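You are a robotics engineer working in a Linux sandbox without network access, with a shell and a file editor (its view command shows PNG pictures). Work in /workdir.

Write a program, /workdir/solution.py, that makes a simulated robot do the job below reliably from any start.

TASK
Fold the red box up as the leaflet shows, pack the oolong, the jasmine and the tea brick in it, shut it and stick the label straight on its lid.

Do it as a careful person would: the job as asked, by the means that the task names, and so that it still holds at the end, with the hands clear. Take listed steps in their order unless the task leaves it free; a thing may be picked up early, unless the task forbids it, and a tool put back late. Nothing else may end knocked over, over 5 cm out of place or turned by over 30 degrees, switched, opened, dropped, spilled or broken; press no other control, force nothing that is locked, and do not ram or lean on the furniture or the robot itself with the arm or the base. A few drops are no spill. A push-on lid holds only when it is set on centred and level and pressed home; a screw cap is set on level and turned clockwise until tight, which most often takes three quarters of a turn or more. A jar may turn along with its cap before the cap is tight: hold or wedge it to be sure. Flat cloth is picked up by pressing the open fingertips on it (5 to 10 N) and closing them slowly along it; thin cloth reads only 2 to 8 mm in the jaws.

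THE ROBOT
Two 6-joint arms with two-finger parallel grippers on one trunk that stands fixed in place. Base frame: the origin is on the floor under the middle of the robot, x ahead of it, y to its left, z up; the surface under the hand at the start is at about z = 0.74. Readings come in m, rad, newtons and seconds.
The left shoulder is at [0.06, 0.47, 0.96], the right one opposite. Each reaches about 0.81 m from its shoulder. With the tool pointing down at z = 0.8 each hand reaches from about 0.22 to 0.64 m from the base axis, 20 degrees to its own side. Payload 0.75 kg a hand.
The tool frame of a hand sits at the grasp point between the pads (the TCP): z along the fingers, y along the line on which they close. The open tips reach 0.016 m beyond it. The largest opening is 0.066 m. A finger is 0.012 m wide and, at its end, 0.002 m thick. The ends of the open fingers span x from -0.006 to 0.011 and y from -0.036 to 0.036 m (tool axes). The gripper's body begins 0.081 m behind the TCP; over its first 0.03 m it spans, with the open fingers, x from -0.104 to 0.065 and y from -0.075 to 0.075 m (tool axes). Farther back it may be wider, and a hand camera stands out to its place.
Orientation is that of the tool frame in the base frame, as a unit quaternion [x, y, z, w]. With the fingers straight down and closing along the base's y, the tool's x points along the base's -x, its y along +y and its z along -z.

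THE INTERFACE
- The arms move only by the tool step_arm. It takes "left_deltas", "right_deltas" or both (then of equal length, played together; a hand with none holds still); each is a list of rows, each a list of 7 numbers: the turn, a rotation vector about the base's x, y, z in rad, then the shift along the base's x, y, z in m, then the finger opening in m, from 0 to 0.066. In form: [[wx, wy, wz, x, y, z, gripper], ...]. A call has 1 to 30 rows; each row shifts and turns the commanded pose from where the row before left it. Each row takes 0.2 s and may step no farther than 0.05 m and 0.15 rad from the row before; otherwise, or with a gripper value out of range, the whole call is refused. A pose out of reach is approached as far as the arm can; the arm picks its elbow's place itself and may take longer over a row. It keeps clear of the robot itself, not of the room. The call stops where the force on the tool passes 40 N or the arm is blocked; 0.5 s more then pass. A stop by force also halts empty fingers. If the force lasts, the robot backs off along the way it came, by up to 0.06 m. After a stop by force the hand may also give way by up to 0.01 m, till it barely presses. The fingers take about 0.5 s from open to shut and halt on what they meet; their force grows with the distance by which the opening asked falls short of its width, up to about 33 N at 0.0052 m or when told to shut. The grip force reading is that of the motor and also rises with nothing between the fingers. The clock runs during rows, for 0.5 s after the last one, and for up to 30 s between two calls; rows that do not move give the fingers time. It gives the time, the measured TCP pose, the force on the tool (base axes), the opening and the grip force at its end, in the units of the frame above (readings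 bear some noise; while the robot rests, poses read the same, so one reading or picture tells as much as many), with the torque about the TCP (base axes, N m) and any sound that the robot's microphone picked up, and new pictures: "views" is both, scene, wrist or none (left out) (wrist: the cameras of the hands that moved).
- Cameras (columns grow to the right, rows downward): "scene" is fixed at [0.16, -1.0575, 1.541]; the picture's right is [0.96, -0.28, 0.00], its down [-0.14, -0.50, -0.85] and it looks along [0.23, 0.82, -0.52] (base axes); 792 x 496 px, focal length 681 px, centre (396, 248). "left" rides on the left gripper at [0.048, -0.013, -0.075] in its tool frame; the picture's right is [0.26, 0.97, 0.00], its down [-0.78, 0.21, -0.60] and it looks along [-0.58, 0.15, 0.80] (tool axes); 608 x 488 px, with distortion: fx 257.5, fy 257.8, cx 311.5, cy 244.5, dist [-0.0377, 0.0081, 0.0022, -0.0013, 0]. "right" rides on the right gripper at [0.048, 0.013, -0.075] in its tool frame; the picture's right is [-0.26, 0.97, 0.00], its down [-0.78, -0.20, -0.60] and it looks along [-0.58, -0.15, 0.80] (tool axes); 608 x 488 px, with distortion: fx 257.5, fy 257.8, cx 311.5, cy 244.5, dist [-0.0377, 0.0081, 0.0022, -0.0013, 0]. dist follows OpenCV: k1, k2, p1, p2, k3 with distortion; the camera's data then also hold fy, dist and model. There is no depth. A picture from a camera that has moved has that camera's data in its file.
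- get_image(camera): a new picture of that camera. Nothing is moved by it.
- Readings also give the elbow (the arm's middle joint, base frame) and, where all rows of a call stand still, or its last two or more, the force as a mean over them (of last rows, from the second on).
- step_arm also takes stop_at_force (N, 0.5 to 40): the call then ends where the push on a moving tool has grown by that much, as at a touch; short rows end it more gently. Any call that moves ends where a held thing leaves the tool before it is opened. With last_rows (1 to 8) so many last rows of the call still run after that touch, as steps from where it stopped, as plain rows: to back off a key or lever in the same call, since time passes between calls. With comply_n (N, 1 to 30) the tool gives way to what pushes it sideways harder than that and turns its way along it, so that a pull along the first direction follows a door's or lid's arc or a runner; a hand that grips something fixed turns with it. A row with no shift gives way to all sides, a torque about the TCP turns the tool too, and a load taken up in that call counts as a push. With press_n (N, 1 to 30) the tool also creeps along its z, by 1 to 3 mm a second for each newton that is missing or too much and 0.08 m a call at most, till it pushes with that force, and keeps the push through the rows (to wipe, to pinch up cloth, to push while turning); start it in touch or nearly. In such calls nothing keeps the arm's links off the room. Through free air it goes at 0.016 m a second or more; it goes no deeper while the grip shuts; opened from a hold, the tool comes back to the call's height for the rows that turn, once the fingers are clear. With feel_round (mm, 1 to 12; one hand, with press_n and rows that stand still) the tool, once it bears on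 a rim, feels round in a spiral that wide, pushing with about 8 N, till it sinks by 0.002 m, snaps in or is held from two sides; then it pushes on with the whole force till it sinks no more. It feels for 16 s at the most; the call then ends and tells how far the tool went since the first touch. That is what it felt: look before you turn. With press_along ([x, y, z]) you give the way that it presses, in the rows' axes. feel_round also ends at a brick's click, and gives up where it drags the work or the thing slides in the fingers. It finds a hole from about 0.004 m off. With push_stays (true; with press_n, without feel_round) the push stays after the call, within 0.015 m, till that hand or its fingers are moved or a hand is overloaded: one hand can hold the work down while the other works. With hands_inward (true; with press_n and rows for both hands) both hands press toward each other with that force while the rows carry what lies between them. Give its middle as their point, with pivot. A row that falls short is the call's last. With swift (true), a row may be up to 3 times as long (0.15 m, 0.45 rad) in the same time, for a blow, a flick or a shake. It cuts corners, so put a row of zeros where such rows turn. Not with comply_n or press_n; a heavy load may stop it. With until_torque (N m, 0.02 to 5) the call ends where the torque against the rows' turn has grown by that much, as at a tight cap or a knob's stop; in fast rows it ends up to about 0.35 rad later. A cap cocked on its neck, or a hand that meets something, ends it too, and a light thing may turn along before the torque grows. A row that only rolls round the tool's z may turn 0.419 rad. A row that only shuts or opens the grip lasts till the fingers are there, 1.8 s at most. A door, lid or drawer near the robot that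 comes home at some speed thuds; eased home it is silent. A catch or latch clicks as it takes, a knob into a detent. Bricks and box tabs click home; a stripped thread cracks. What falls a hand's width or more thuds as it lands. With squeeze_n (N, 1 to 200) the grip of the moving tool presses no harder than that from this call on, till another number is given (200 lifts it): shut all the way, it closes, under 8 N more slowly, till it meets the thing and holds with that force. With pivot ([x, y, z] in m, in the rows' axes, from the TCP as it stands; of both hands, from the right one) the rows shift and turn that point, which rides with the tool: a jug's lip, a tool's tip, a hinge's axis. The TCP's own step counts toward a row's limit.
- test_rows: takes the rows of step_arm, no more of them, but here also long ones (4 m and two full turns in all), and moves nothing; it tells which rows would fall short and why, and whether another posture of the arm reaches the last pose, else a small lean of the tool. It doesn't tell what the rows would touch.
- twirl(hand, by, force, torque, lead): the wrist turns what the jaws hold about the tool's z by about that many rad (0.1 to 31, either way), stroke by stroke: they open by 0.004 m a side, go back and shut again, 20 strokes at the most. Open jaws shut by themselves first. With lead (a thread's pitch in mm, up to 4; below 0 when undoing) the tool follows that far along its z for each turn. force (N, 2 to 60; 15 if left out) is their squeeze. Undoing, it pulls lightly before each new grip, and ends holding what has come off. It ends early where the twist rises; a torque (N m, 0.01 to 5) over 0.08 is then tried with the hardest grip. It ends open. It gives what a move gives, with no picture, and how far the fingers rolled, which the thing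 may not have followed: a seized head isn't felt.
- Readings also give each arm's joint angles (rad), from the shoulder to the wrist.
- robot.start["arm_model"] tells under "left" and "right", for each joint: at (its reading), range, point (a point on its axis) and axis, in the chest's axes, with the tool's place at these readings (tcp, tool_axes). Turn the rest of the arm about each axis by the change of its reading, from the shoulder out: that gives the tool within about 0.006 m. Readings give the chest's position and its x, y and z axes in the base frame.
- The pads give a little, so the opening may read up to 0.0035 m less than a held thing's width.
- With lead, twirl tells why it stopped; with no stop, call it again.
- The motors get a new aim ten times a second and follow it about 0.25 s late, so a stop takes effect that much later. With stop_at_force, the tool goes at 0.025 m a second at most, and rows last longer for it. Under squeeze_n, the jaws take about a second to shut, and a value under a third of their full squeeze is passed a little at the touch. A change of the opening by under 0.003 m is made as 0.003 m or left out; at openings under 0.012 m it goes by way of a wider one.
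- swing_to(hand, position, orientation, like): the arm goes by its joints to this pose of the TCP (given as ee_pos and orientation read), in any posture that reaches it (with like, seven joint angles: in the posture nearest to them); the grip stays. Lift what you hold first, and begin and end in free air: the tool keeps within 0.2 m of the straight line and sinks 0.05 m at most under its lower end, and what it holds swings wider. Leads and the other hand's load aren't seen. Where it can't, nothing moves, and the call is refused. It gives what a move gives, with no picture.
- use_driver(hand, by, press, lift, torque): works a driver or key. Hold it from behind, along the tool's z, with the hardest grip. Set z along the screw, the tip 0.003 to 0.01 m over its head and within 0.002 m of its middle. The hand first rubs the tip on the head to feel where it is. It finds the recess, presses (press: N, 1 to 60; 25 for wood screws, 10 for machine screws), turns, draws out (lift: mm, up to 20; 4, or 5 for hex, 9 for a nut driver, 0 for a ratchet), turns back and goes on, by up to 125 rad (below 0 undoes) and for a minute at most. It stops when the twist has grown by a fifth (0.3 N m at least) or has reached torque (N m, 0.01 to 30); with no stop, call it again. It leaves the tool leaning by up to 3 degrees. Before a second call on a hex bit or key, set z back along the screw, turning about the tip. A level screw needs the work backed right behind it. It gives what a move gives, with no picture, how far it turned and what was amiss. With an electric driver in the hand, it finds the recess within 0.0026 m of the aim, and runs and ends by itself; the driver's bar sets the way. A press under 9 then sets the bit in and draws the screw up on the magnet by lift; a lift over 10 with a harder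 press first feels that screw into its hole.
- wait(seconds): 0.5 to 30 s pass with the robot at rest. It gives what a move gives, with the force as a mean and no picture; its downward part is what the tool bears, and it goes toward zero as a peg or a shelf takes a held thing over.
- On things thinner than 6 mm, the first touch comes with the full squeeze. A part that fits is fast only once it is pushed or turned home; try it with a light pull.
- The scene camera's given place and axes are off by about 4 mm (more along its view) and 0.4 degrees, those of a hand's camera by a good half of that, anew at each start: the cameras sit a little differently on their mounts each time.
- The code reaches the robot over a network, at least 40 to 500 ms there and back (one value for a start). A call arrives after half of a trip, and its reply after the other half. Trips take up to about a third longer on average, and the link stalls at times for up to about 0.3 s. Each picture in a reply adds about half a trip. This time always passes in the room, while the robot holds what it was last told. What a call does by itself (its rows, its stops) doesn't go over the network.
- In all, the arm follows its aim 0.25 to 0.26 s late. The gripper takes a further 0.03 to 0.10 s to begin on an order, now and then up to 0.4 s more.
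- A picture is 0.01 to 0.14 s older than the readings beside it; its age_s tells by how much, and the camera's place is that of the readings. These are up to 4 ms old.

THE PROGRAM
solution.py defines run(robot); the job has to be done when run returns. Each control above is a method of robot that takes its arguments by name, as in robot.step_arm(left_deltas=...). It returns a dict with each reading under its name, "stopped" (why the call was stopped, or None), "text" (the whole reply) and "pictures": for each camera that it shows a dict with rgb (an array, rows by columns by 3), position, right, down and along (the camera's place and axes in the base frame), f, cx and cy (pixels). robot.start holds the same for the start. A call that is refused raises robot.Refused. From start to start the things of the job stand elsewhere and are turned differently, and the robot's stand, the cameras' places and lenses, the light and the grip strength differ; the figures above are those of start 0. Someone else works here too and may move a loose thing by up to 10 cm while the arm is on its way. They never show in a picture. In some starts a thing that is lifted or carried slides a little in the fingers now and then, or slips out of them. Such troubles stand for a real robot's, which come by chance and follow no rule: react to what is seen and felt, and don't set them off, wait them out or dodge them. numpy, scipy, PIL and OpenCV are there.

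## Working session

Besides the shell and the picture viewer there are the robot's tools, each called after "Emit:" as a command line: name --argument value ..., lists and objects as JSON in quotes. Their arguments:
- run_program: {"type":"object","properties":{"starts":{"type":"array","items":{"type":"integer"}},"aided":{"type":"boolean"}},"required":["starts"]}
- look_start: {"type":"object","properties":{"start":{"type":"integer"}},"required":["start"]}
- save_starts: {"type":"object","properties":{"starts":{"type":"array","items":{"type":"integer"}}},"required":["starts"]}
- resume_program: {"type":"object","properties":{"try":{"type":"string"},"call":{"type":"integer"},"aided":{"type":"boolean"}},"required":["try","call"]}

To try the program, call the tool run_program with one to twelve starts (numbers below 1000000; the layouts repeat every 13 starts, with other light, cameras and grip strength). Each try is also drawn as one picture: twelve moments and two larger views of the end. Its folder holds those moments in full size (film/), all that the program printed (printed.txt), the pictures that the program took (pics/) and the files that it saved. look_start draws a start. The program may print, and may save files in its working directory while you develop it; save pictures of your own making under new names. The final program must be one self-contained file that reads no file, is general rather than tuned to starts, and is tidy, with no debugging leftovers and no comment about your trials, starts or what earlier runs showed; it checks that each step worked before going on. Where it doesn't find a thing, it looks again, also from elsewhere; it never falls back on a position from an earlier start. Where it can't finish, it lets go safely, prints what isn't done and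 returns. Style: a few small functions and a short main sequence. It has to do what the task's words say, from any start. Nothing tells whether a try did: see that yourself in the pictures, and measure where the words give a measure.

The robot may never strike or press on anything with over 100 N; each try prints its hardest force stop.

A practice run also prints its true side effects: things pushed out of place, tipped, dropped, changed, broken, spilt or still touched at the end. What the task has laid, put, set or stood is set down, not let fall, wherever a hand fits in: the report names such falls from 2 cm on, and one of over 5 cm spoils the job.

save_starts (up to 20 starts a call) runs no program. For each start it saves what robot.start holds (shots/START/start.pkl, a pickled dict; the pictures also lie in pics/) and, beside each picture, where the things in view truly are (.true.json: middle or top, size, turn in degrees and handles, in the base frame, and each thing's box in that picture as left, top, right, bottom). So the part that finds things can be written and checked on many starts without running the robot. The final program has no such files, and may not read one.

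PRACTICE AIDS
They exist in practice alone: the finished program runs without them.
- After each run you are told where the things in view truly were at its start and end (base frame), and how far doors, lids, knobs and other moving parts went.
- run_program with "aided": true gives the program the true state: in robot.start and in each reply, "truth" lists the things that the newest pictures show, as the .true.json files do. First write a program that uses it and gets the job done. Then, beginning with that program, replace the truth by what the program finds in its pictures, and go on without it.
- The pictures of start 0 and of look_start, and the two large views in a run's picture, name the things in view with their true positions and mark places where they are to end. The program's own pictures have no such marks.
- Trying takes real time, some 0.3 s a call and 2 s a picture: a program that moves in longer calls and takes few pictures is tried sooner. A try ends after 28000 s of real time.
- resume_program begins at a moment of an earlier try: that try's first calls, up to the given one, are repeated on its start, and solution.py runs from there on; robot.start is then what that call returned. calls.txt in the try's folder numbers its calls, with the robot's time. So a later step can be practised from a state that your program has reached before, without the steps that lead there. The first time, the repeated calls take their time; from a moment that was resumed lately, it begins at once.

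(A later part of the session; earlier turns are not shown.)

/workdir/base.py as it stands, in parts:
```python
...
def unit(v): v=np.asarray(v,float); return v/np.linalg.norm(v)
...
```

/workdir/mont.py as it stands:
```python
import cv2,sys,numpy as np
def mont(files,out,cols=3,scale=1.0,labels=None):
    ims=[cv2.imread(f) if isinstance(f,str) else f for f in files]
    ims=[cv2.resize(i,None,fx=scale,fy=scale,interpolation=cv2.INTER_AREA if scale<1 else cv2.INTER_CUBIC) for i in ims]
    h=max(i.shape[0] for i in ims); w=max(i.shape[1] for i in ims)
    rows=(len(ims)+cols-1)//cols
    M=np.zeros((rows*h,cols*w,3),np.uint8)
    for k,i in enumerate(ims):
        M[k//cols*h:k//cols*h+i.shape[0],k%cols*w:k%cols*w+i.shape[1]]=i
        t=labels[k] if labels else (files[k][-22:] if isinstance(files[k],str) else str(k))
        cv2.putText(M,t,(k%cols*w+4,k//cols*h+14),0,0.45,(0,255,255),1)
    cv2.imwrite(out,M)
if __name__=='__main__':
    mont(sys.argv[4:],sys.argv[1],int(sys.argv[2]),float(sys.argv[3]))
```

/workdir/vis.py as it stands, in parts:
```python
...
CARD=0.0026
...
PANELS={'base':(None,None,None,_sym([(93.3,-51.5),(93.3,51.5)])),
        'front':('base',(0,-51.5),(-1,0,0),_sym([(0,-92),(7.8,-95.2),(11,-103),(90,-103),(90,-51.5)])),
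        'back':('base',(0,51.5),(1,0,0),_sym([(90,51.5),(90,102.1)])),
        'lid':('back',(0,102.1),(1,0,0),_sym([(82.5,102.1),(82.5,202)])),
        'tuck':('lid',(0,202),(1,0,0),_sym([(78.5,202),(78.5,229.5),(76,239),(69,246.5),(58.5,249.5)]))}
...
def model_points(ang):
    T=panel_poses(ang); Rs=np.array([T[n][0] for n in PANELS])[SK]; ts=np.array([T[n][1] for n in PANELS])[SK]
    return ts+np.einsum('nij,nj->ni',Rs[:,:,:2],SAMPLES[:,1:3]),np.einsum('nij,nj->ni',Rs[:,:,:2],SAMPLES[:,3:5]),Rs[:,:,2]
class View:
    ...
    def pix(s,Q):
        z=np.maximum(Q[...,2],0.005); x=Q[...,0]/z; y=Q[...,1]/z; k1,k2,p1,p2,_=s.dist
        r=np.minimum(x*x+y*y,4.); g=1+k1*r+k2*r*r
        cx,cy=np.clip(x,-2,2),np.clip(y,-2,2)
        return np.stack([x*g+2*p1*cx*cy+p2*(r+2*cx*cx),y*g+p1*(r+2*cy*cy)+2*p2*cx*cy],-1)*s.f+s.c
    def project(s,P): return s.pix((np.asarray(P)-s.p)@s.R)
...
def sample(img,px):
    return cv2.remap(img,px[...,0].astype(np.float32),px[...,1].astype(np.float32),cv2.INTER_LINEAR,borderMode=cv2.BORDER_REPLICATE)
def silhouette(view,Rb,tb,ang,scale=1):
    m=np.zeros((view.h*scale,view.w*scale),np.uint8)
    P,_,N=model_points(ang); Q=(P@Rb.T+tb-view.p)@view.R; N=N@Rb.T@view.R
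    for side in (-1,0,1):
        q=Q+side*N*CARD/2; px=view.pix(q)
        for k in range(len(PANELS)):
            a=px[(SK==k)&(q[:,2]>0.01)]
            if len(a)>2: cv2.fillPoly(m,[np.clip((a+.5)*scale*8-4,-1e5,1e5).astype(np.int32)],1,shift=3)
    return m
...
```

View /workdir/v/a.png

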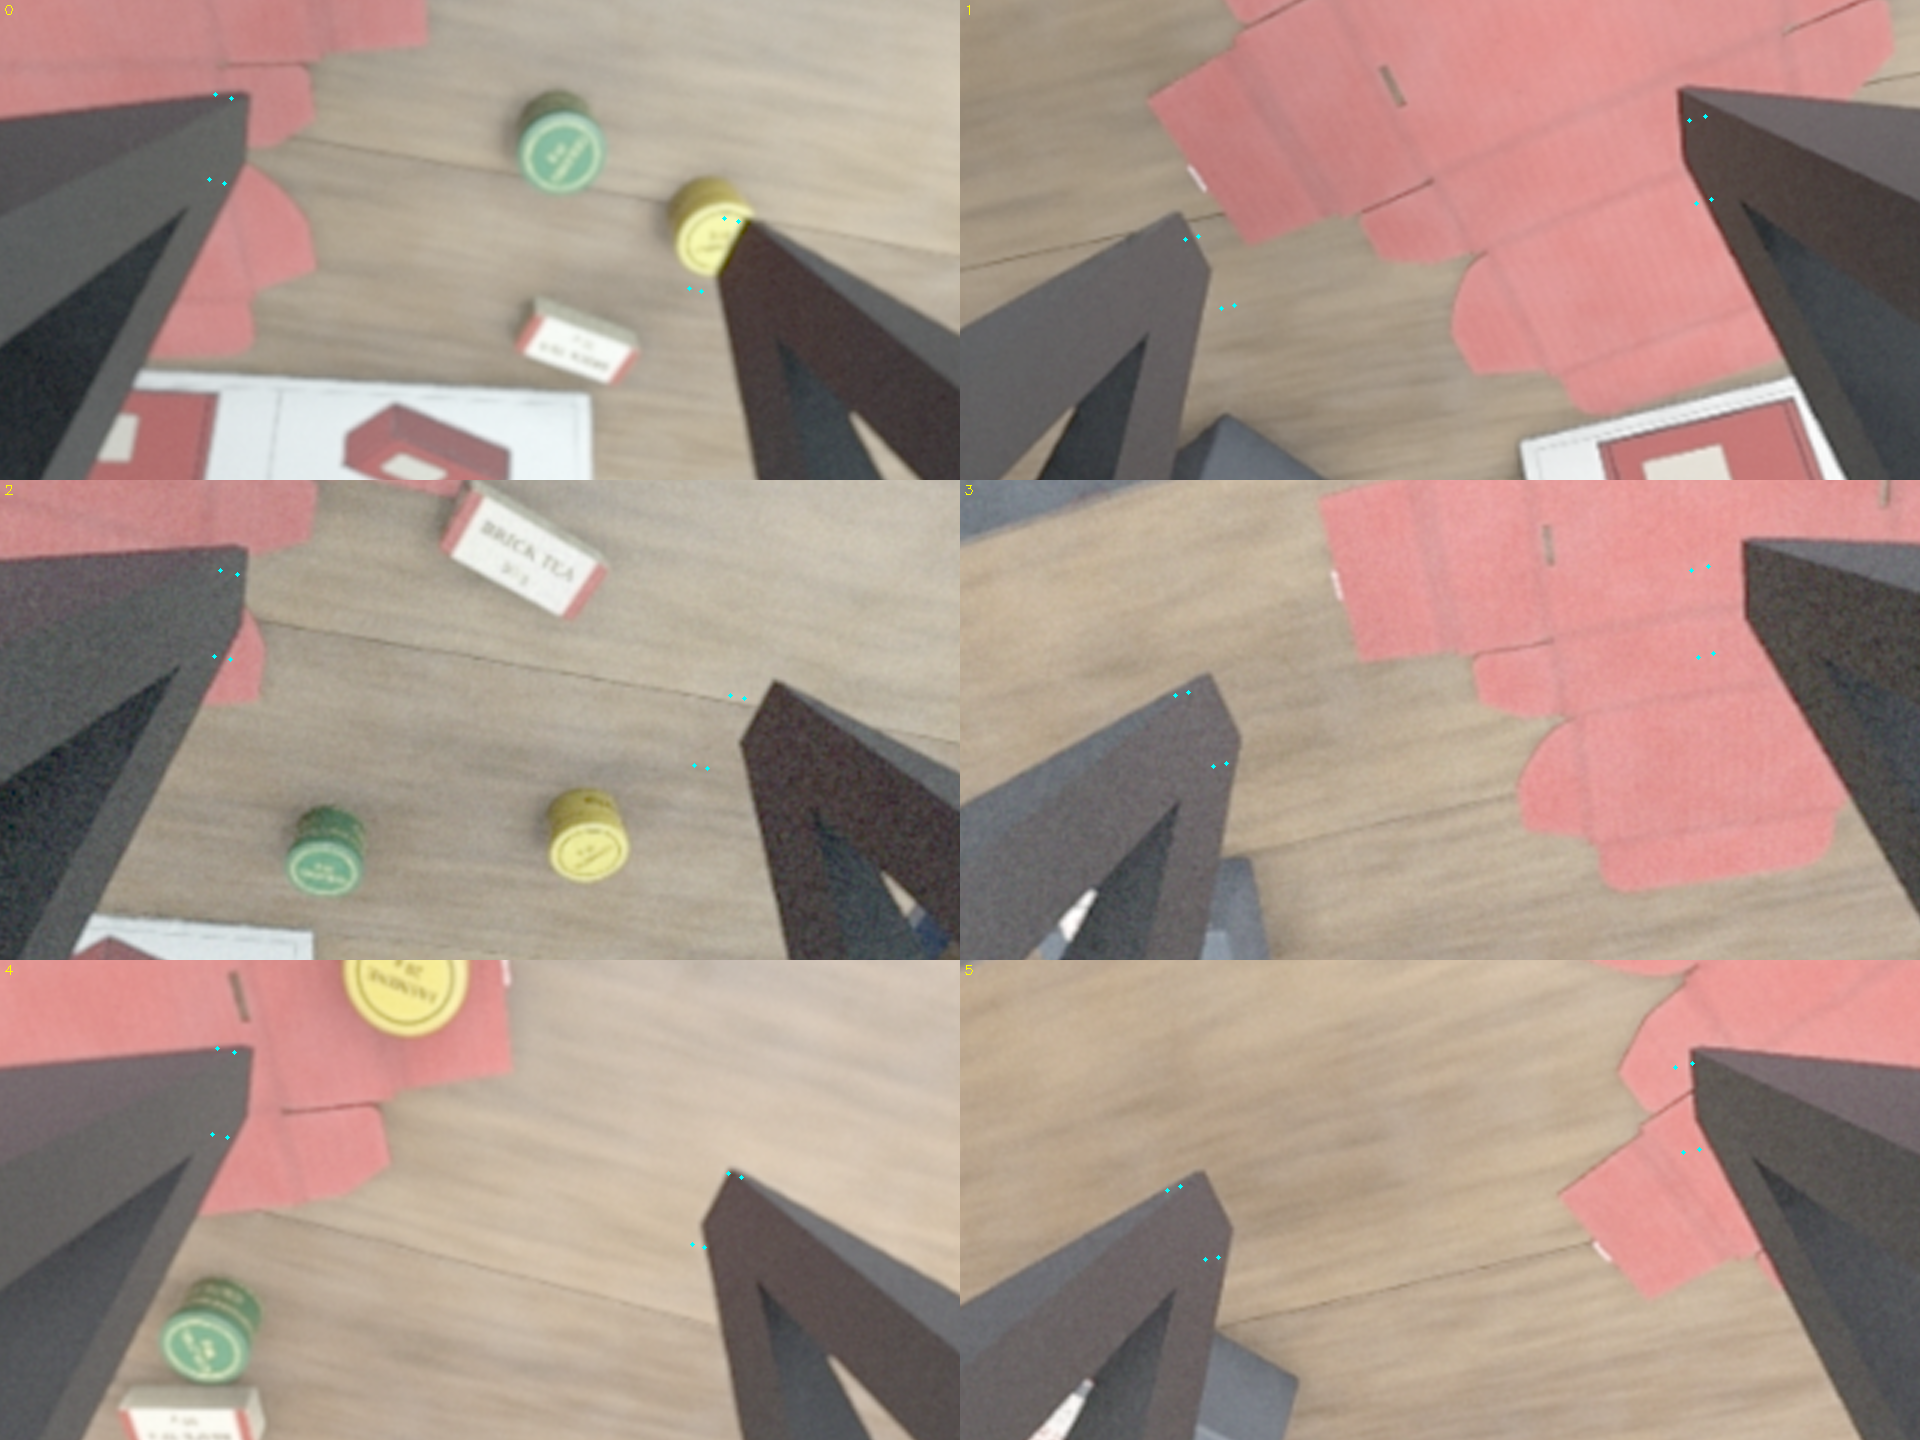

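```bash
cd /workdir; cat > an6.py <<'E'
exec(open('base.py').read()); exec(open('vis.py').read())
from scipy.optimize import least_squares
from mont import mont
np.set_printoptions(precision=1,suppress=True,linewidth=220)
D=[]
for s in range(13):
    d=pickle.load(open(f'shots/{s}/start.pkl','rb'))
    for h in ('left','right'):
        D.append((View(d['pictures'][h]),np.array(d[h+'_ee_pos']),Rot.from_quat(d[h+'_orientation']).as_matrix()))
def segs(g):
    xa,xb,y,z,ax,ay,bx,by,yo=g
    out=[]
    for s in (1,-1):
        A=np.array([xa,s*y,z]);B=np.array([xb,s*y,z]);Ao=np.array([xa,s*(y+yo),z])
        out+=[(Ao+[ax,s*ay,-25],Ao,s),(A,B,s),(B,B+[bx,s*by,-25],s)]
    return out
F=np.linspace(.15,.85,8)
def pts(D,g,o):
    v,p,R=D; P=[];N=[]
    for a,b,s in segs(g):
        px=v.project(p+((a+F[:,None]*(b-a))-o)@R.T/1000); t=unit(px[-1]-px[0]); P.append(px); N.append(np.tile([-t[1]*s,t[0]*s],(len(F),1)))
    return np.vstack(P),np.vstack(N)
g=np.array([6,-4,33,16,6,7,-5,2,1.5]); O=np.zeros((26,3))
for reach in (22,14,8,4,3,3):
    M=[]
    for d,o in zip(D,O):
        P,N=pts(d,g,o); t=np.arange(-reach,reach+.1,.5); L=P[:,None]+N[:,None]*t[:,None]
        b0=sample(d[0].bright,L-N[:,None]); b1=sample(d[0].bright,L+N[:,None])
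        sc=(b1-b0)*(b0<90); j=sc.argmax(1); M.append((P+N*t[j][:,None],N,sc.max(1)>12))
    def res(x):
        gg=x[:9]; OO=x[9:].reshape(-1,3)
        return np.r_[np.concatenate([((pts(d,gg,o)[0]-m[0])*m[1]).sum(1)*m[2] for d,o,m in zip(D,OO,M)]),OO.ravel()/2,(gg[3]-16)*.3,(gg[5]-7)*.5,(gg[7]-2)*.5,(gg[8]-1.5)*.5]
    x=least_squares(res,np.r_[g,O.ravel()],loss='cauchy',f_scale=max(1,reach/4),max_nfev=15).x; g=x[:9]; O=x[9:].reshape(-1,3)
    print(reach,g,np.median(np.abs(res(x))))
print(O.T,O.std(0),O.mean(0))
ims=[]
for d,o in list(zip(D,O))[:16]:
    im=d[0].rgb[...,::-1].copy()
    for p in pts(d,g,o)[0]: cv2.circle(im,tuple(np.round(p).astype(int).tolist()),0,(255,255,0),-1)
    ims.append(im[140:330,130:490])
mont(ims,'v/a.png',4,1.2)
E
time python3 an6.py
```

```text
22 [10.9  2.  30.3  8.6  5.8  7.9 -8.9  2.7  3.2] 0.35650424239784717
14 [10.7  1.9 30.5  9.6  5.4  9.7 -9.4  2.7  2.9] 0.2186423382455998
8 [10.8  1.9 30.4  9.6  5.2 10.3 -9.2  2.6  2.8] 0.10648426566748806
4 [11.1  2.3 30.1  9.4  5.2 10.3 -9.3  2.6  2.7] 0.06463968016759812
3 [11.   2.3 30.2  9.5  5.3 10.2 -9.2  2.6  2.7] 0.06650215909359905
3 [11.1  2.3 30.2  9.5  5.2 10.3 -9.3  2.6  2.7] 0.057212237384654245
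[[ 0.7 -1.9 -1.9 -2.1 -0.3  1.8  0.1 -2.7 -3.2 -0.9 -3.8  1.4  2.3  1.6 -0.7  1.7  1.6 -0.7 -0.4  3.9  0.   2.5  1.3 -1.9 -4.2  3.4]
 [-1.3 -0.2  0.2 -2.   1.2 -1.1 -1.6 -1.4 -0.8 -6.   2.3 -1.5 -0.4 -3.6  2.8  1.   2.4  0.1  0.7  2.1  1.3  0.6 -0.3 -1.  -0.8  0.7]
 [ 1.7  0.3  4.7 -2.  -1.1 -2.8  3.5  4.4  5.4  3.5  4.7 -0.7 -1.8 -1.8  5.5 -1.  -1.2  1.3 -3.6 -0.4  1.4 -1.   2.4 -0.2  5.1 -0.3]] [2.2 1.9 2.8] [-0.1 -0.2  1. ]
real	0m23.871s
user	0m26.707s
sys	0m0.276s
```

View /workdir/v/a.png

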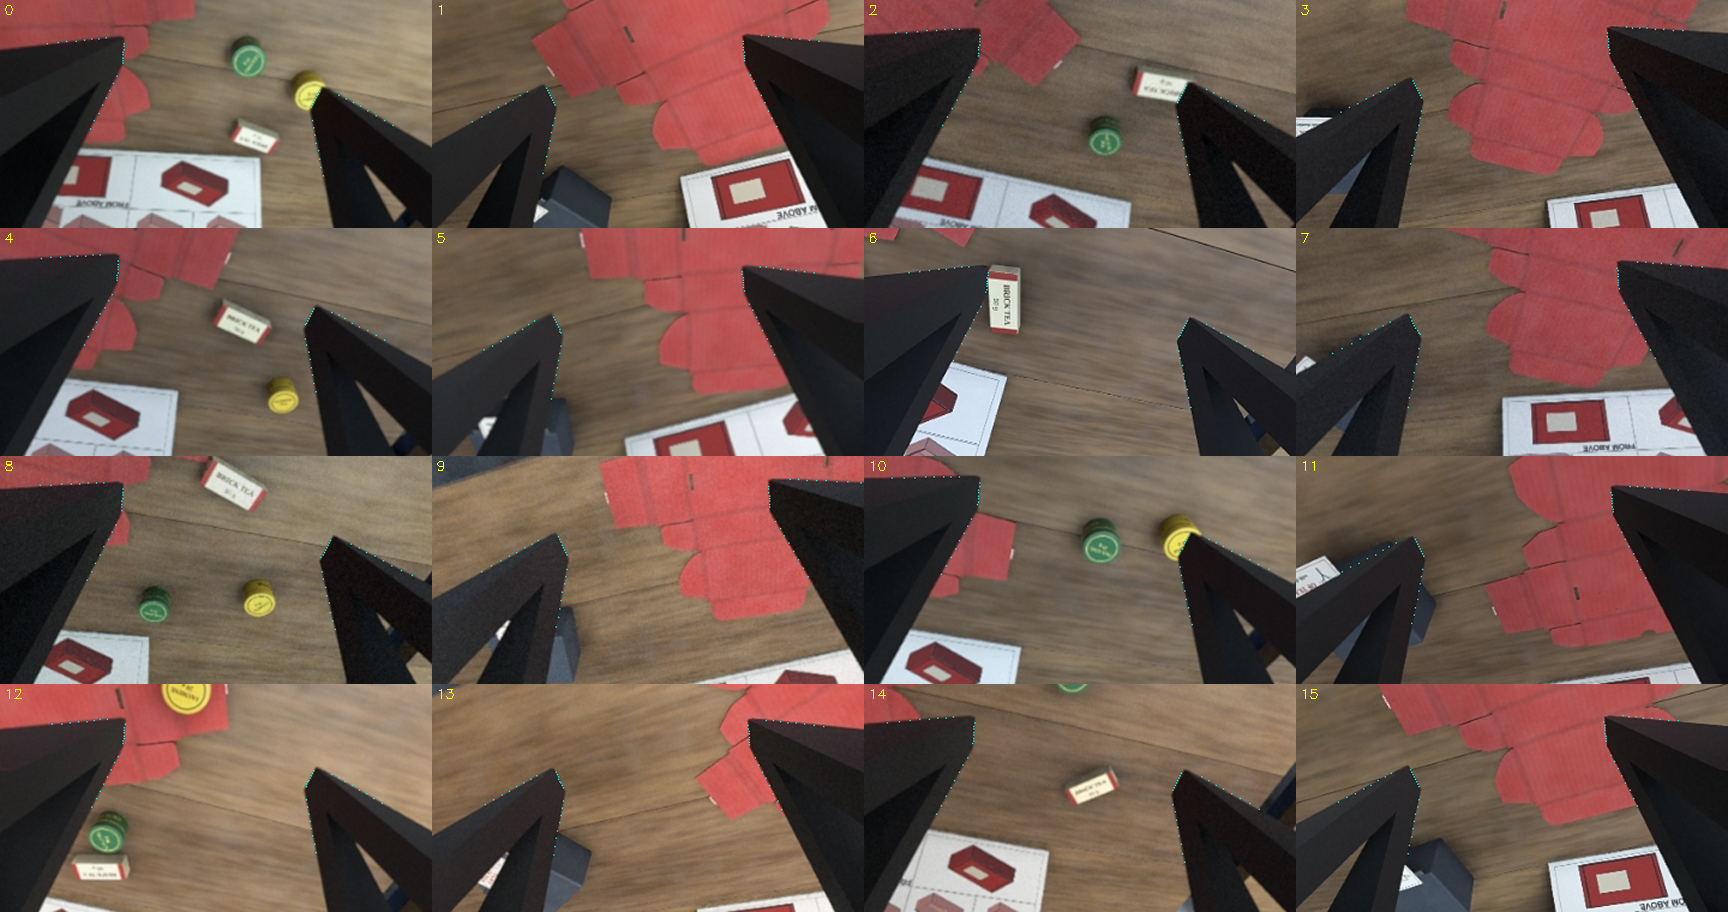

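```bash
cd /workdir; sed -i 's/(gg\[3\]-16)\*.3,(gg\[5\]-7)\*.5,(gg\[7\]-2)\*.5,(gg\[8\]-1.5)\*.5/(gg[3]-16)*30,(gg[5]-10)*.5,(gg[7]-2.6)*.5,(gg[8]-2.5)*.5/; s/g=np.array(\[6,-4,33,16,6,7,-5,2,1.5\])/g=np.array([8.3,-1.2,32.5,16,5.2,10,-9.3,2.6,2.7])/' an6.py; python3 an6.py | tail -5
```

```text
3 [ 8.4 -1.1 32.4 16.   5.1 10.7 -9.2  2.6  2.8] 0.05987453618814878
3 [ 8.4 -1.  32.4 16.   5.1 10.7 -9.2  2.6  2.9] 0.05791223281538456
[[ 0.8 -1.9 -2.  -2.1 -0.4  2.1  0.1 -2.7 -3.4 -1.1 -4.1  1.3  2.5  1.8 -0.7  1.7  1.7 -0.8 -0.3  4.1 -0.   2.6  1.4 -1.9 -4.5  3.6]
 [-2.2  0.8 -0.6 -1.1  0.4 -0.1 -2.5 -0.5 -1.8 -5.5  1.5 -0.7 -1.3 -2.8  2.   2.   1.6  1.  -0.3  3.   0.5  1.7 -1.2 -0.1 -1.9  1.7]
 [ 2.1  0.6  5.2 -1.9 -0.8 -2.7  3.9  5.1  6.1  4.1  5.2 -0.4 -1.8 -1.7  6.1 -0.7 -1.   1.7 -3.7 -0.2  1.6 -0.8  2.9  0.2  5.7 -0. ]] [2.3 1.9 2.9] [-0.1 -0.3  1.3]
```

```bash
cd /workdir; cat > core.py <<'E'
import numpy as np, time, pickle, cv2
from scipy.spatial.transform import Rotation as Rot
np.set_printoptions(precision=1,suppress=True,linewidth=200)
TABLE=0.74
OPEN=0.066
UP=np.array([0,0,1.])
def rx(a): c,s=np.cos(a),np.sin(a); return np.array([[1,0,0],[0,c,-s],[0,s,c]])
def ry(a): c,s=np.cos(a),np.sin(a); return np.array([[c,0,s],[0,1,0],[-s,0,c]])
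def rz(a): c,s=np.cos(a),np.sin(a); return np.array([[c,-s,0],[s,c,0],[0,0,1]])
def expm(w): return cv2.Rodrigues(np.asarray(w,float))[0]
def logm(R): return Rot.from_matrix(R).as_rotvec()
def wrap(a): return (a+np.pi)%(2*np.pi)-np.pi
def unit(v): v=np.asarray(v,float); return v/np.linalg.norm(v)
def frame(z,x):
    z=unit(z); x=np.array(x,float); x=unit(x-z*(x@z))
    return np.c_[x,np.cross(z,x),z]
def framey(z,y):
    z=unit(z); y=np.array(y,float); y=unit(y-z*(y@z))
    return np.c_[np.cross(y,z),y,z]
class Failed(Exception): pass
# ---------------------------------------------------------------- arms
L1,L2,L3,BEND=np.hypot(0.06,0.3),0.3,0.1997,np.arctan2(0.06,0.3)
TOOL=np.array([[0,0,1.],[0,1,0],[-1,0,0]])
TIP=np.array([0.0035,0,0.016])
LO=np.array([-3.03,-1.8,0.3,-3.03,-1.8,-3.03]); HI=np.array([3.03,1.19,3.08,3.03,2.17,3.03])
def fk(side,q):
    R=rz(-side*q[0])@ry(q[1]); p=np.array([0.06,0.47*side,0.96])+R@np.array([0.06,0,0.3])
    R=R@ry(q[2]-np.pi/2); p=p+R[:,0]*L2
    R=R@rx(-side*q[3])@ry(q[4])@rx(-side*q[5]); p=p+R[:,0]*L3
    return p,R@TOOL
def ik(side,p,R,near):
    w=p-R[:,2]*L3-np.array([0.06,0.47*side,0.96])
    r=np.hypot(w[0],w[1]); c=(r*r+w[2]**2-L1*L1-L2*L2)/(2*L1*L2)
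    if c>1: return None
    e=np.arccos(c)
    q0=-side*np.arctan2(w[1],w[0]); q1=np.arctan2(r,w[2])-np.arctan2(L2*np.sin(e),L1+L2*c)-BEND; q2=e+BEND
    M=(rz(-side*q0)@ry(q1+q2-np.pi/2)).T@R@TOOL.T
    b=np.arccos(np.clip(M[0,0],-1,1)); a=-side*np.arctan2(M[1,0],-M[2,0]); g=-side*np.arctan2(M[0,1],M[0,2])
    sols=[q for q in (np.array([q0,q1,q2,a,b,g]),np.array([q0,q1,q2,wrap(a+np.pi),-b,wrap(g+np.pi)])) if (q>LO).all() and (q<HI).all()]
    return min(sols,key=lambda q:np.abs(q-near).sum()) if sols else None
def levers(side,q):
    z=fk(side,q)[0][2]
    return np.array([(fk(side,q+d*1e-4)[0][2]-z)/1e-4 for d in np.eye(6)])
SAG=np.array([0,0.035,0.04,0.065,0.012,0])
class Arm:
    def __init__(s,rig,name,side):
        s.rig,s.name,s.side=rig,name,side
        s.block=slice(0,15) if side>0 else slice(15,30)
        s.read(rig.robot.start)
        s.cmd=fk(side,s.q+SAG*levers(side,s.q))
        s.dead=np.array([3,17,6.5,4,4,4])*1e-3; s.bias=np.zeros(6); s.way=np.zeros(6)
        s.aim=s.q.copy(); s.grip=OPEN
    def read(s,r):
        s.q=np.delete(r[s.name+'_joint angles'],2); s.width=r[s.name+'_gripper_width']; s.force=np.array(r[s.name+'_wrist_force'])
    def tool(s,q,x=None):
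        c=(s.rig.x if x is None else x)[s.block]; p,R=fk(s.side,q+c[:6])
        return p+c[6:9],R
    def tip(s,q=None):
        p,R=s.tool(s.q if q is None else q)
        return p+R@TIP,R
    def solve(s,p,R,near=None):
        c=s.rig.x[s.block]; q=ik(s.side,p-R@TIP-c[6:9],R,s.aim if near is None else near)
        return None if q is None else q-c[:6]
    def plan(s,poses,step,turn,joint):
        """Joint aims and openings, one a row, through the given fingertip poses."""
        out=[]; q=s.aim; g0=s.grip
        for pose in poses:
            p,R=pose[:2]; g=pose[2] if len(pose)>2 else g0; p0,R0=s.tip(q); w=logm(R@R0.T)
            end=s.solve(p,R,q)
            if end is None: raise Failed(f'the {s.name} hand cannot reach {np.round(p*1000)}')
            if joint:
                n=int(np.ceil(max(np.abs(end-q)[:3].sum()*0.5/step,np.abs(end-q)[3:].max()/0.15,1)))
                fine=[s.tip(q+(end-q)*f) for f in np.linspace(0,1,n+1)]
                n=int(np.ceil(n*max(1,max(np.linalg.norm(logm(a[1]@b[1].T)) for a,b in zip(fine,fine[1:]))/turn)))
                qs=[q+(end-q)*(k+1)/n for k in range(n)]
            else:
                n=int(np.ceil(max(np.linalg.norm(p-p0)/step,np.linalg.norm(w)/turn,1e-3))); qs=[]
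                for k in range(n):
                    f=(k+1)/n; q=s.solve(p0+(p-p0)*f,expm(w*f)@R0,q)
                    if q is None: raise Failed(f'the {s.name} hand cannot get to {np.round(p*1000)}')
                    qs.append(q)
            out+=[(a,g0+(g-g0)*(k+1)/n) for k,a in enumerate(qs)]; q=qs[-1]; g0=g
        return out
    def row(s,q,g):
        """One row of step_arm, led by the joints' friction and sag."""
        s.way=np.clip(s.way+(q-s.aim)/0.0015,-1,1); s.aim=q; s.grip=g
        p,R=fk(s.side,q+SAG*levers(s.side,q)+s.bias+s.dead*s.way)
        w,d=logm(R@s.cmd[1].T),p-s.cmd[0]
        w*=min(1,0.149/max(np.linalg.norm(w),1e-9)); d*=min(1,0.049/max(np.linalg.norm(d),1e-9))
        s.cmd=(s.cmd[0]+d,expm(w)@s.cmd[1])
        return [*w,*d,float(np.clip(g,0,OPEN))]
    def learn(s):
        e=s.aim-s.q
        if np.abs(e[[3,5]]).max()>0.025 and abs(s.q[4])<0.45: e[[3,5]]=0
        e=np.clip(e,-0.015,0.015)*(np.abs(s.way)>0.99)
        s.bias+=0.6*e; s.dead=np.clip(s.dead+0.2*e*s.way,0.001,0.025)
    def error(s): return s.tip()[0]-s.tip(s.aim)[0]
class Rig:
    def __init__(s,robot):
        s.robot=robot; s.reply=robot.start
        arm=[0.02,0.01,0.012,0.045,0.025,0.04]+[0.004]*3+[0.0025]*3+[0.003]*3
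        s.x=np.zeros(39); s.P=np.diag(np.array(arm*2+[0.006]*3+[0.006]*3+[0.02,0.02,0.1])**2)
        s.left,s.right=Arm(s,'left',1),Arm(s,'right',-1); s.arms=(s.left,s.right)
        s.ang={}
    def call(s,**k):
        s.reply=r=s.robot.step_arm(views='none',**k)
        for a in s.arms: a.read(r)
        if r['stopped']: print('STOPPED',r['stopped'])
        if 'sound' in r['text'] or 'heard' in r['text']: print('SOUND',[l for l in r['text'].split('\n') if 'sound' in l or 'heard' in l])
        return r
    def move(s,paths,step=0.025,turn=0.11,joint=False,free=True,hold=0,**opts):
        plans={a:a.plan(p if isinstance(p,list) else [p],step,turn,joint) for a,p in paths.items()}
        n=max(map(len,plans.values()))+hold
        for k in range(0,n,30):
            s.call(**{a.name+'_deltas':[a.row(*p[min(i,len(p)-1)]) for i in range(k,min(n,k+30))] for a,p in plans.items()},**opts)
        if free:
            for a in plans: a.learn()
    def settle(s,a,tol=0.0012,tries=3):
        for _ in range(tries):
            if np.linalg.norm(a.error())<tol: break
            e=a.aim-a.q; a.way=np.where(np.abs(e)>0.0015,np.sign(e),a.way*0.5)
            s.call(**{a.name+'_deltas':[a.row(a.aim,a.grip)]}); a.learn()
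    # ------------------------------------------------------------ seeing
    def box(s,x=None):
        b=(s.x if x is None else x)[36:]
        return rz(b[2]),np.array([b[0],b[1],TABLE+CARD/2])
    def at(s,u,v,w=0.):
        R,t=s.box()
        return t+R@np.array([u,v,w])/1000-UP*CARD/2
    def local(s,p):
        R,t=s.box()
        return (p-t+UP*CARD/2)@R*1000
    def camera(s,view,x):
        if view.arm is None: return view.p0+x[30:33],expm(x[33:36])@view.R0
        a=view.arm; c=x[a.block]; p0,R0=fk(a.side,view.q); p,R=a.tool(view.q,x)
        return p+R@((view.p0-p0)@R0+c[9:12]),R@expm(c[12:15])@R0.T@view.R0
    def look(s,arm=None,pic=None):
        name=arm.name if arm else 'scene'
        if pic is None:
            r=s.robot.get_image(camera=name); pic=r['pictures'][name]; s.truth=r.get('truth')
        v=View(pic); v.arm=arm; v.q=arm.q.copy() if arm else None; v.p0,v.R0=v.p,v.R
        v.p,v.R=s.camera(v,s.x)
        return v
    def jacobian(s,fun):
        y=fun(s.x)
        return y,np.stack([(fun(s.x+d*1e-5)-y)/1e-5 for d in np.eye(len(s.x))],1)
    def update(s,H,S,dy,C):
        K=s.P@H.T@np.linalg.inv(S); s.x=s.x+K@dy; s.P=s.P-K@(S-C)@K.T
    def loosen(s,shift,turn):
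        s.P[36:,36:]+=np.diag([shift,shift,turn])**2
    def track(s,view,free={},commit=True):
        view.p,view.R=s.camera(view,s.x); Rb,tb=s.box()
        A0,o0=view.R.T@Rb,(tb-view.p)@view.R
        def rel(x):
            (p,R),(Rb,tb)=s.camera(view,x),s.box(x); D=R.T@Rb@A0.T
            return np.r_[logm(D),(tb-p)@R-D@o0]
        _,H=s.jacobian(rel)
        S=H@s.P@H.T+np.diag([0.005]*3+[0.0008]*3 if view.arm else [0.0003]*3+[0.0003]*3)**2
        f=fit_box(view,A0,o0,S,s.ang,free)
        if f and commit:
            s.update(H,S,f['x'][:6],f['cov'][:6,:6]); s.ang=f['ang']; view.p,view.R=s.camera(view,s.x)
        return f
    def fit_fingers(s,view):
        a=view.arm; f=np.linspace(.15,.85,8)[:,None]; P=[]; side=[]
        for k in (1,-1):
            A,B=np.array([8.4,32.4*k,16]),np.array([-1,32.4*k,16]); O=A+[0,2.9*k,0]
            for p,q in ((O+[5.1,10.7*k,-25],O),(A,B),(B,B+[-9.2,2.6*k,-25])): P.append(p+f*(q-p)); side.append(k)
        P=np.array(P)/1000
        def pixels(x):
            p,R=a.tool(view.q,x); c,Rc=s.camera(view,x)
            return view.pix((p+P@R.T-c)@Rc)
        px=pixels(s.x); t=px[:,-1]-px[:,0]; t*=(np.array(side)/np.linalg.norm(t,axis=1))[:,None]
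        N=np.repeat(np.c_[-t[:,1],t[:,0]],len(f),0); px=px.reshape(-1,2)
        y,H=s.jacobian(lambda x:(pixels(x).reshape(-1,2)*N).sum(1)); S0=H@s.P@H.T; r=np.zeros(len(y))
        for reach in (22,12,6,3):
            d=np.arange(-reach,reach+.1,.5); L=px[:,None]+N[:,None]*(r[:,None]+d)[...,None]
            b0,b1=sample(view.bright,L-N[:,None]),sample(view.bright,L+N[:,None]); sc=(b1-b0)*(b0<90)
            z=r+d[sc.argmax(1)]
            for c in (reach,reach/2,reach/4):
                noise=np.diag(np.where(sc.max(1)>12,1.+(c/3)**2,1e6)*(1+((z-r)/c)**2)**2); r=S0@np.linalg.solve(S0+noise,z)
        K=s.P@H.T@np.linalg.inv(S0+noise); s.x=s.x+K@z; s.P=s.P-K@H@s.P
        return int((np.abs(z-r)<1).sum())
E
python3 - <<'E'
s=open('/workdir/vis.py').read()
a=s.index('def silhouette'); 
s=s[:a]+'''def silhouette(view,Q,N):
    m=np.zeros((view.h,view.w),np.uint8)
    for side in (-1,0,1):
        q=Q+side*N*CARD/2; px=np.clip(view.pix(q)*8,-1e5,1e5).astype(np.int32)
        for k in range(len(PANELS)):
            a=px[(SK==k)&(q[:,2]>0.01)]
            if len(a)>2: cv2.fillPoly(m,[a],1,shift=3)
    return m
def edge_matches(view,A,o,ang,reach):
    P,T,N=model_points(ang); Q,T,N=P@A.T+o,T@A.T,N@A.T
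    px=view.pix(Q); t=view.pix(Q+T*1e-3)-px; t/=np.linalg.norm(t,axis=1)[:,None]+1e-9
    n=np.c_[t[:,1],-t[:,0]]
    n*=-np.sign(((view.pix(Q+np.cross(N,T)*1e-3)-px)*n).sum(1))[:,None]
    side=np.sign(((view.pix(Q+N*1e-3)-px)*n).sum(1))
    px=view.pix(Q+side[:,None]*N*CARD/2)
    i=np.flatnonzero((Q[:,2]>0.02)&(px>3).all(1)&(px<[view.w-4,view.h-4]).all(1))
    if len(i): i=i[sample(silhouette(view,Q,N).astype(np.float32),px[i,None]+n[i,None]*np.array([2.2,3.5,5.])[:,None]).max(1)<0.3]
    if len(i)==0: return i,side[i],n[i],px[i]
    d=np.arange(-reach-4,reach+4.1,1.); line=px[i,None]+n[i,None]*d[:,None]
    red=sample(view.redness,line)
    lit=(sample(view.bright,line)>42)&(line>0).all(2)&(line<[view.w-1,view.h-1]).all(2)
    a,b=red[:,:-8],red[:,8:]; slope=np.maximum(red[:,3:-5]-red[:,5:-3],0)
    good=(np.maximum(a,red[:,2:-6])>0.5)&(np.minimum(b,red[:,6:-2])<0.36)&(a>0.36)&lit[:,:-8]&lit[:,8:]
    score=np.where(good,slope/(1+(d[4:-4]/reach)**2),0)
    j=score.argmax(1); found=score.max(1)>0.04
    w=np.where(np.abs(np.arange(score.shape[1])-j[:,None])<=2,slope**2,0)+1e-12
    off=(w*d[4:-4]).sum(1)/w.sum(1)
    i,off=i[found],off[found]
    return i,side[i],n[i],px[i]+n[i]*off[:,None]
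def fit_box(view,A0,o0,S,ang,free):
    """Box pose in the camera's axes and the free fold angles, from the red outline."""
    names=list(free); x=np.zeros(6+len(names)); prior=np.zeros((len(x),len(x)))
    prior[:6,:6]=np.linalg.inv(S); prior[6:,6:]=np.diag([free[n]**-2. for n in names]); eps=np.r_[[1e-5]*6,[1e-3]*len(names)]
    def state(x):
        D=expm(x[:3])
        return D@A0,D@o0+x[3:6],{**ang,**{n:ang.get(n,0)+x[6+k] for k,n in enumerate(names)}}
    for reach in (36,28,20,14,10,7,5,4,3):
        i,side,n,tgt=edge_matches(view,*state(x),reach)
        if len(i)<12: return None
        def res(x):
            A,o,a=state(x); P,_,N=model_points(a)
            return ((view.pix((P[i]+side[:,None]*N[i]*CARD/2)@A.T+o)-tgt)*n).sum(1)
        r0=res(x); J=np.stack([(res(x+d)-r0)/e for e,d in zip(eps,np.diag(eps))],1); dx=np.zeros(len(x))
        for it in range(5):
            c=max(0.8,reach/(2+it)); w=1/(1+((r0+J@dx)/c)**2)**2/(c*c*8)
            H=J.T@(J*w[:,None])+prior; dx=-np.linalg.solve(H,J.T@(w*r0)+prior@x)
        x=x+dx; r=r0+J@dx
    A,o,a=state(x); cov=np.linalg.inv(H)
    return dict(A=A,o=o,ang=a,n=int((np.abs(r)<1.5).sum()),rms=float(np.sqrt(np.mean(np.minimum(r*r,4)))),cov=cov,x=x,sd={n:cov[6+k,6+k]**.5 for k,n in enumerate(names)})
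'''
open('/workdir/vis.py','w').write(s)
E
cat > dev.py <<'E'
NAMES={'front wall':'front','back wall':'back','lid':'lid','tuck flap':'tuck'}
for _w,_k in (('left','L'),('right','R')):
    NAMES.update({f'{_w} front ear':'fear'+_k,f'{_w} back ear':'bear'+_k,f'{_w} outer wall':'outer'+_k,f'{_w} wall top':'top'+_k,f'{_w} inner wall':'inner'+_k,f'{_w} lid wing':'wing'+_k})
def true_angles(T): return {NAMES[t['name'][8:]]:t['now'] for t in T or [] if 'now' in t}
def true_box(T):
    b=[t for t in T or [] if t['name']=='red box']
    return np.array([*b[0]['centre'][:2],np.radians(b[0]['yaw'])]) if b else None
_N=[0]
def overlay(view,A,o,ang):
    im=view.rgb[...,::-1].copy(); Q=model_points(ang)[0]@A.T+o
    for p,z in zip(view.pix(Q),Q[:,2]):
        if z>0.01 and np.abs(p).max()<5000: cv2.circle(im,tuple(np.round(p).astype(int).tolist()),0,(255,255,0),-1)
    return im
def snap(g,tag,arm=None,save=True):
    v=g.look(arm); A=true_angles(g.truth); b=[t for t in g.truth or [] if t['name']=='red box']
    print(f'[{_N[0]}] {tag}:',' '.join(f'{k}={a:.0f}' for k,a in sorted(A.items()) if abs(a)>1.5),(b[0]['centre'],b[0]['yaw'],b[0]['tilt']) if b else '',
          ' '.join(f'{a.name[0]}{g.local(a.tip()[0]).round().astype(int)}e{(a.error()@g.box()[0]*1000).round().astype(int)}' for a in g.arms if a.tip()[0][2]<0.95))
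    if save: cv2.imwrite(f's{_N[0]:02d}_{tag}.png',v.rgb[...,::-1]); _N[0]+=1
    return v
def calibrate(g):
    L,R=g.arms
    for a in g.arms: print('fingers',g.fit_fingers(g.look(a,g.robot.start['pictures'][a.name])))
    for k,(x,y,z,fw,inw,roll) in enumerate([(.30,.14,.92,0,.1,.3),(.36,.13,.86,.2,.5,1.5),(.24,.13,.85,.6,.1,.5),(.40,.15,.86,-.4,.4,1.3),(.34,.2,.85,.1,.9,2.2)]):
        c=g.at(0,0)
        g.move({a:(np.array([x+c[0]-.36,y*a.side+c[1],z]),frame([fw,-a.side*inw,-1],[-np.cos(roll),a.side*np.sin(roll),0])) for a in g.arms},step=.04,joint=True)
        for a in g.arms:
            v=g.look(a); f=g.track(v); print(a.name,a.error()*1000,f and (f['n'],round(f['rms'],2),f['x']*1000))
    f=g.track(g.look()); print('scene',f and (f['n'],round(f['rms'],2),f['x']*1000))
    print(g.x[:15]*1000,g.x[15:30]*1000,g.x[30:]*1000,sep='\n')
E
cat > e.py <<'E'
def run(robot):
    g=Rig(robot); L,R=g.arms
    g.x[36:]=true_box(robot.start['truth']); g.P[36:,36:]=np.diag([.001,.001,.01])**2
    calibrate(g)
    pickle.dump((g.x,g.P),open('cal.pkl','wb'))
    Rb=g.box()[0]
    hold=Rb@frame([.6,.1,-1],[-1,0,0])
    tool=Rb@framey([0,.6,-1],[0,1,0])
    if R.solve(g.at(45,-110,30),tool) is None or abs(R.solve(g.at(45,-110,30),tool)[5])>2.2: tool=tool@rz(np.pi)
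    g.move({L:(g.at(-50,0,40),hold,0),R:(g.at(45,-110,40),tool,0)},joint=True)
    for a,(u,v),T in ((L,(-50,0),hold),(R,(45,-110),tool)):
        for w in (12,8,6,4,2,0,-2,-4,-7):
            g.move({a:(g.at(u,v,w),T)},step=.01,free=w>7)
            print(a.name,w,g.local(a.tip()[0]),a.force)
    snap(g,'down',R)
    for v,w in [(-107,-1),(-104,0),(-101,0),(-98,1),(-97,4),(-96,8),(-94,14),(-90,22)]:
        g.move({R:(g.at(45,v,w),tool)},step=.002,free=False); snap(g,'lift',R)
    snap(g,'scene')
    for a in (45,70,90):
        r=42; g.move({R:(g.at(45,-51.5-r*np.cos(np.radians(a))-3,r*np.sin(np.radians(a))),tool)},step=.005,free=False); snap(g,'fold',R)
    g.move({R:(g.at(45,-110,45),tool)},step=.005,free=False); snap(g,'back',R)
    robot.wait(seconds=10); snap(g,'later')
E
cat > mk.sh <<'E'
cat core.py vis.py dev.py $1 > solution.py
E
cat > sv.sh <<'E'
# sv.sh cols scale [glob] : montage of the newest run's snaps
d=${4:-$(ls -td runs/*/ | head -1)}; python3 mont.py v/a.png $1 $2 $d/${3:-s*}.png
E
sh mk.sh e.py
```

```text
(no output)
```

Emit:
run_program --starts '[7]' --aided true

```text
start 7: the program ran to its end; ended at 89 s after 64 calls; force stops 0; side effects: gift box is still touched; picture: runs/005_start7/film.png
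truly, at the start (base frame, m): red box middle [0.358, -0.025, 0.741], turned -88.0 degrees; oolong middle [0.382, 0.275, 0.758], turned -54.0 degrees; red box inside top [0.362, -0.025, 0.743], turned -88.0 degrees; jasmine middle [0.301, 0.354, 0.758], turned 36.0 degrees; tea brick middle [0.54, 0.345, 0.751], turned 130.0 degrees; label middle [0.579, -0.317, 0.815], turned -82.0 degrees; red box front wall middle [0.281, -0.029, 0.741], turned to 0.0 degrees (shut 90.0, open 0.0); red box right outer wall middle [0.363, -0.144, 0.741], turned to -0.0 degrees (shut 90.0, open 0.0); red box right front ear middle [0.287, -0.141, 0.741], turned to -0.0 degrees (shut 90.0, open 0.0); red box back wall middle [0.435, -0.022, 0.741], turned to -0.0 degrees (shut 90.0, open 0.0); red box right wall top middle [0.364, -0.173, 0.741], turned to -0.0 degrees (shut 90.0, open 0.0); red box right back ear middle [0.438, -0.134, 0.741], turned to 0.0 degrees (shut 90.0, open 0.0); red box right inner wall middle [0.365, -0.201, 0.741], turned to 0.0 degrees (shut 90.0, open 0.0); red box left outer wall middle [0.353, 0.094, 0.741], turned to -0.0 degrees (shut 90.0, open 0.0); red box left front ear middle [0.278, 0.084, 0.741], turned to -0.0 degrees (shut 90.0, open 0.0); red box lid middle [0.51, -0.019, 0.741], turned to -0.0 degrees (shut 90.0, open 0.0)
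truly, at the end (base frame, m): red box middle [0.363, -0.031, 0.741], turned -88.0 degrees; oolong middle [0.382, 0.275, 0.758], turned -54.0 degrees; red box inside top [0.367, -0.031, 0.743], turned -88.0 degrees; jasmine middle [0.301, 0.354, 0.758], turned 36.0 degrees; tea brick middle [0.54, 0.345, 0.751], turned 130.0 degrees; label middle [0.579, -0.317, 0.815], turned -82.0 degrees; red box left outer wall middle [0.358, 0.087, 0.742], turned to 0.1 degrees (shut 90.0, open 0.0); red box back wall middle [0.44, -0.028, 0.741], turned to 0.0 degrees (shut 90.0, open 0.0); red box front wall middle [0.286, -0.035, 0.742], turned to 0.0 degrees (shut 90.0, open 0.0); red box left back ear middle [0.433, 0.084, 0.742], turned to 0.0 degrees (shut 90.0, open 0.0); red box left wall top middle [0.356, 0.116, 0.742], turned to -0.0 degrees (shut 90.0, open 0.0); red box left front ear middle [0.282, 0.077, 0.742], turned to 0.0 degrees (shut 90.0, open 0.0); red box left inner wall middle [0.355, 0.144, 0.742], turned to -0.0 degrees (shut 90.0, open 0.0); red box right front ear middle [0.292, -0.147, 0.742], turned to -0.0 degrees (shut 90.0, open 0.0); red box lid middle [0.515, -0.025, 0.742], turned to -0.0 degrees (shut 90.0, open 0.0); red box left lid wing middle [0.512, 0.075, 0.741], turned to 0.0 degrees (shut 90.0, open 0.0)
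truly, parts that move: red box front wall turns from 90 (shut) to 0 (open) degrees: 0 at the start, 0 to 0 on the way, 0 at the end; red box right outer wall turns from 90 (shut) to 0 (open) degrees: -0 at the start, -0 to 0.2 on the way, 0.1 at the end; red box right front ear turns from 90 (shut) to 0 (open) degrees: -0 at the start, -0 to -0 on the way, -0 at the end; red box back wall turns from 90 (shut) to 0 (open) degrees: -0 at the start, -0 to -0 on the way, 0 at the end; red box right wall top turns from 90 (shut) to 0 (open) degrees: -0 at the start, -0 to -0 on the way, 0 at the end; red box right back ear turns from 90 (shut) to 0 (open) degrees: 0 at the start, 0 to 0 on the way, 0 at the end; red box right inner wall turns from 90 (shut) to 0 (open) degrees: 0 at the start, 0 to 0 on the way, 0 at the end; red box left outer wall turns from 90 (shut) to 0 (open) degrees: -0 at the start, -0 to 0.1 on the way, 0.1 at the end
-0.9   2.2  -1.1   1.5   6.4  -1.8   0.8  -2.7]
[  1.9   0.1   4.4 -13.6 -24.9  36.2  -4.9  -0.1   2.3   1.1   2.4  -0.9   4.2   1.4  -1.4]
[    3.1    -0.8     0.7     0.5    -3.2    -6.2   358.5   -24.9 -1526.3]
left 12 [-48.8  -0.9  12.7] [-2.8  5.3  4. ]
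left 8 [-49.5  -0.7   7.9] [-3.3  5.4  5.1]
left 6 [-46.6   1.3   8.5] [-4.   3.   4.5]
left 4 [-46.7   1.4   8.4] [-5.2  6.6  9.9]
left 2 [-45.7   1.9   8.4] [-4.8  5.   9.1]
left 0 [-45.1   2.5   7.9] [-2.9  5.7 10.3]
left -2 [-44.5   2.6   7.9] [-3.3  5.9 12.7]
left -4 [-44.6   3.7   8.2] [-6.8  8.  15.9]
left -7 [-44.1   3.7   6.9] [-6.9  9.  17.8]
right 12 [ 39.  -69.5  50.4] [ 0.2 -2.   3.4]
right 8 [ 39.  -69.5  50.4] [ 0.1 -2.2  2.9]
right 6 [ 39.  -69.5  50.4] [ 0.  -2.9  3.6]
right 4 [ 39.  -69.5  50.4] [ 0.7 -3.7  4.5]
right 2 [ 38.9 -69.   50.8] [ 0.5 -3.   3.9]
right 0 [ 38.9 -69.   50.8] [ 0.3 -2.9  4.1]
right -2 [ 38.9 -69.   50.8] [ 0.7 -3.5  4. ]
right -4 [ 38.9 -69.   50.8] [ 0.4 -2.7  4.5]
right -7 [ 39.2 -69.2  49.9] [ 0.5 -2.5  4.4]
[0] down:  ([0.362, -0.031, 0.741], -87.0, 0) l[-43   5   7]e[ 7  5 14] r[ 39 -69  50]e[-6 41 57]
[1] lift:  ([0.362, -0.031, 0.741], -87.0, 0) l[-42   6   8]e[ 8  6 15] r[ 41 -60  59]e[-4 47 60]
[2] lift:  ([0.362, -0.031, 0.741], -87.0, 0) l[-42   6   8]e[ 8  6 15] r[ 40 -56  62]e[-5 48 62]
[3] lift:  ([0.362, -0.031, 0.741], -87.0, 0) l[-42   6   8]e[ 8  6 15] r[ 40 -53  62]e[-5 48 62]
[4] lift:  ([0.362, -0.031, 0.741], -87.0, 0) l[-42   5   8]e[ 8  5 15] r[ 42 -50  63]e[-3 48 62]
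[5] lift:  ([0.362, -0.031, 0.741], -87.0, 0) l[-42   5   8]e[ 8  5 15] r[ 41 -49  64]e[-4 48 60]
[6] lift:  ([0.362, -0.031, 0.741], -87.0, 0) l[-42   5   8]e[ 8  5 15] r[ 41 -48  68]e[-4 48 60]
[7] lift:  ([0.362, -0.031, 0.741], -87.0, 0) l[-42   5   7]e[ 8  5 14] r[ 40 -46  74]e[-5 48 60]
[8] lift:  ([0.362, -0.031, 0.741], -87.0, 0) l[-42   5   7]e[ 8  5 14] r[ 40 -43  82]e[-5 47 60]
[9] scene:  ([0.362, -0.031, 0.741], -87.0, 0) l[-42   5   7]e[ 8  5 14] r[ 40 -43  82]e[-5 47 60]
[10] fold:  ([0.362, -0.031, 0.741], -87.0, 0) l[-42   5   7]e[ 8  5 14] r[ 40 -37  90]e[-5 47 60]
[11] fold:  ([0.362, -0.031, 0.741], -87.0, 0) l[-41   5   8]e[ 9  5 15] r[ 40 -32  92]e[-5 37 53]
[12] fold:  ([0.362, -0.031, 0.741], -87.0, 0) l[-41   5   8]e[ 9  5 15] r[ 45 -22  88]e[ 0 32 46]
[13] back:  ([0.363, -0.031, 0.741], -88.0, 0) l[-41   5   8]e[ 9  5 15] r[ 47 -86  94]e[ 2 24 49]
[14] later:  ([0.363, -0.031, 0.741], -88.0, 0) l[-41   5   8]e[ 9  5 15] r[ 47 -86  94]e[ 2 24 49]
```

```bash
cd /workdir; head -18 runs/005_start7/printed.txt; sh sv.sh 2 1 's0[09]*'
```

```text
fingers 48
fingers 47
left [-1.9 -0.3 -4.2] (269, 0.44, array([ 47.3, -14. , -48.7,  -1.7,   2.5,  -2.2]))
right [ 0.6  0.8 -1.3] (263, 0.4, array([ 21.5,  27.6, -30.9,  -5.2,   3.7,   3.2]))
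left [ 1.6 -1.3  0.6] (233, 0.49, array([-3.3, -7.8, -3.2, -0.4,  1.2,  2.4]))
right [ 0.1 -0.4 -0.5] (232, 0.45, array([-0.3, 18.3, 10.2,  0.7,  1.3,  3.2]))
left [ 0.5  0.3 -1.8] (243, 0.63, array([ 0.7, -3.5, -3.8,  0.1,  1.2,  0.8]))
right [-1.1 -0.1  0.4] (249, 0.47, array([-0.3,  3.2,  1.7, -0.8,  1. ,  0.4]))
left [ 0.3 -0.   2.3] (227, 0.76, array([ 1. , -2.8, -0.1,  0.5, -1.3, -0.1]))
right [ 0.5 -0.8 -3.1] (211, 0.73, array([ 2.3,  2.4,  1.4, -0.4, -0.8, -0.1]))
left [ 1.8 -3.1  3. ] (265, 0.49, array([-0.8, -0.8, -1. , -0.8,  0.6,  0.6]))
right [ 1.  -0.1  2.2] (280, 0.43, array([-0.1,  4.9,  2.7, -0.1, -0.3,  0.6]))
scene (298, 0.41, array([-2.6, -7.5, -5.2, -0.9,  1.5, -0.4]))
[  8.4   4.3   6.3 -63.9 -13.7  11.9  -4.9  -0.9   2.2  -1.1   1.5   6.4  -1.8   0.8  -2.7]
[  1.9   0.1   4.4 -13.6 -24.9  36.2  -4.9  -0.1   2.3   1.1   2.4  -0.9   4.2   1.4  -1.4]
[    3.1    -0.8     0.7     0.5    -3.2    -6.2   358.5   -24.9 -1526.3]
left 12 [-48.8  -0.9  12.7] [-2.8  5.3  4. ]
left 8 [-49.5  -0.7   7.9] [-3.3  5.4  5.1]
```

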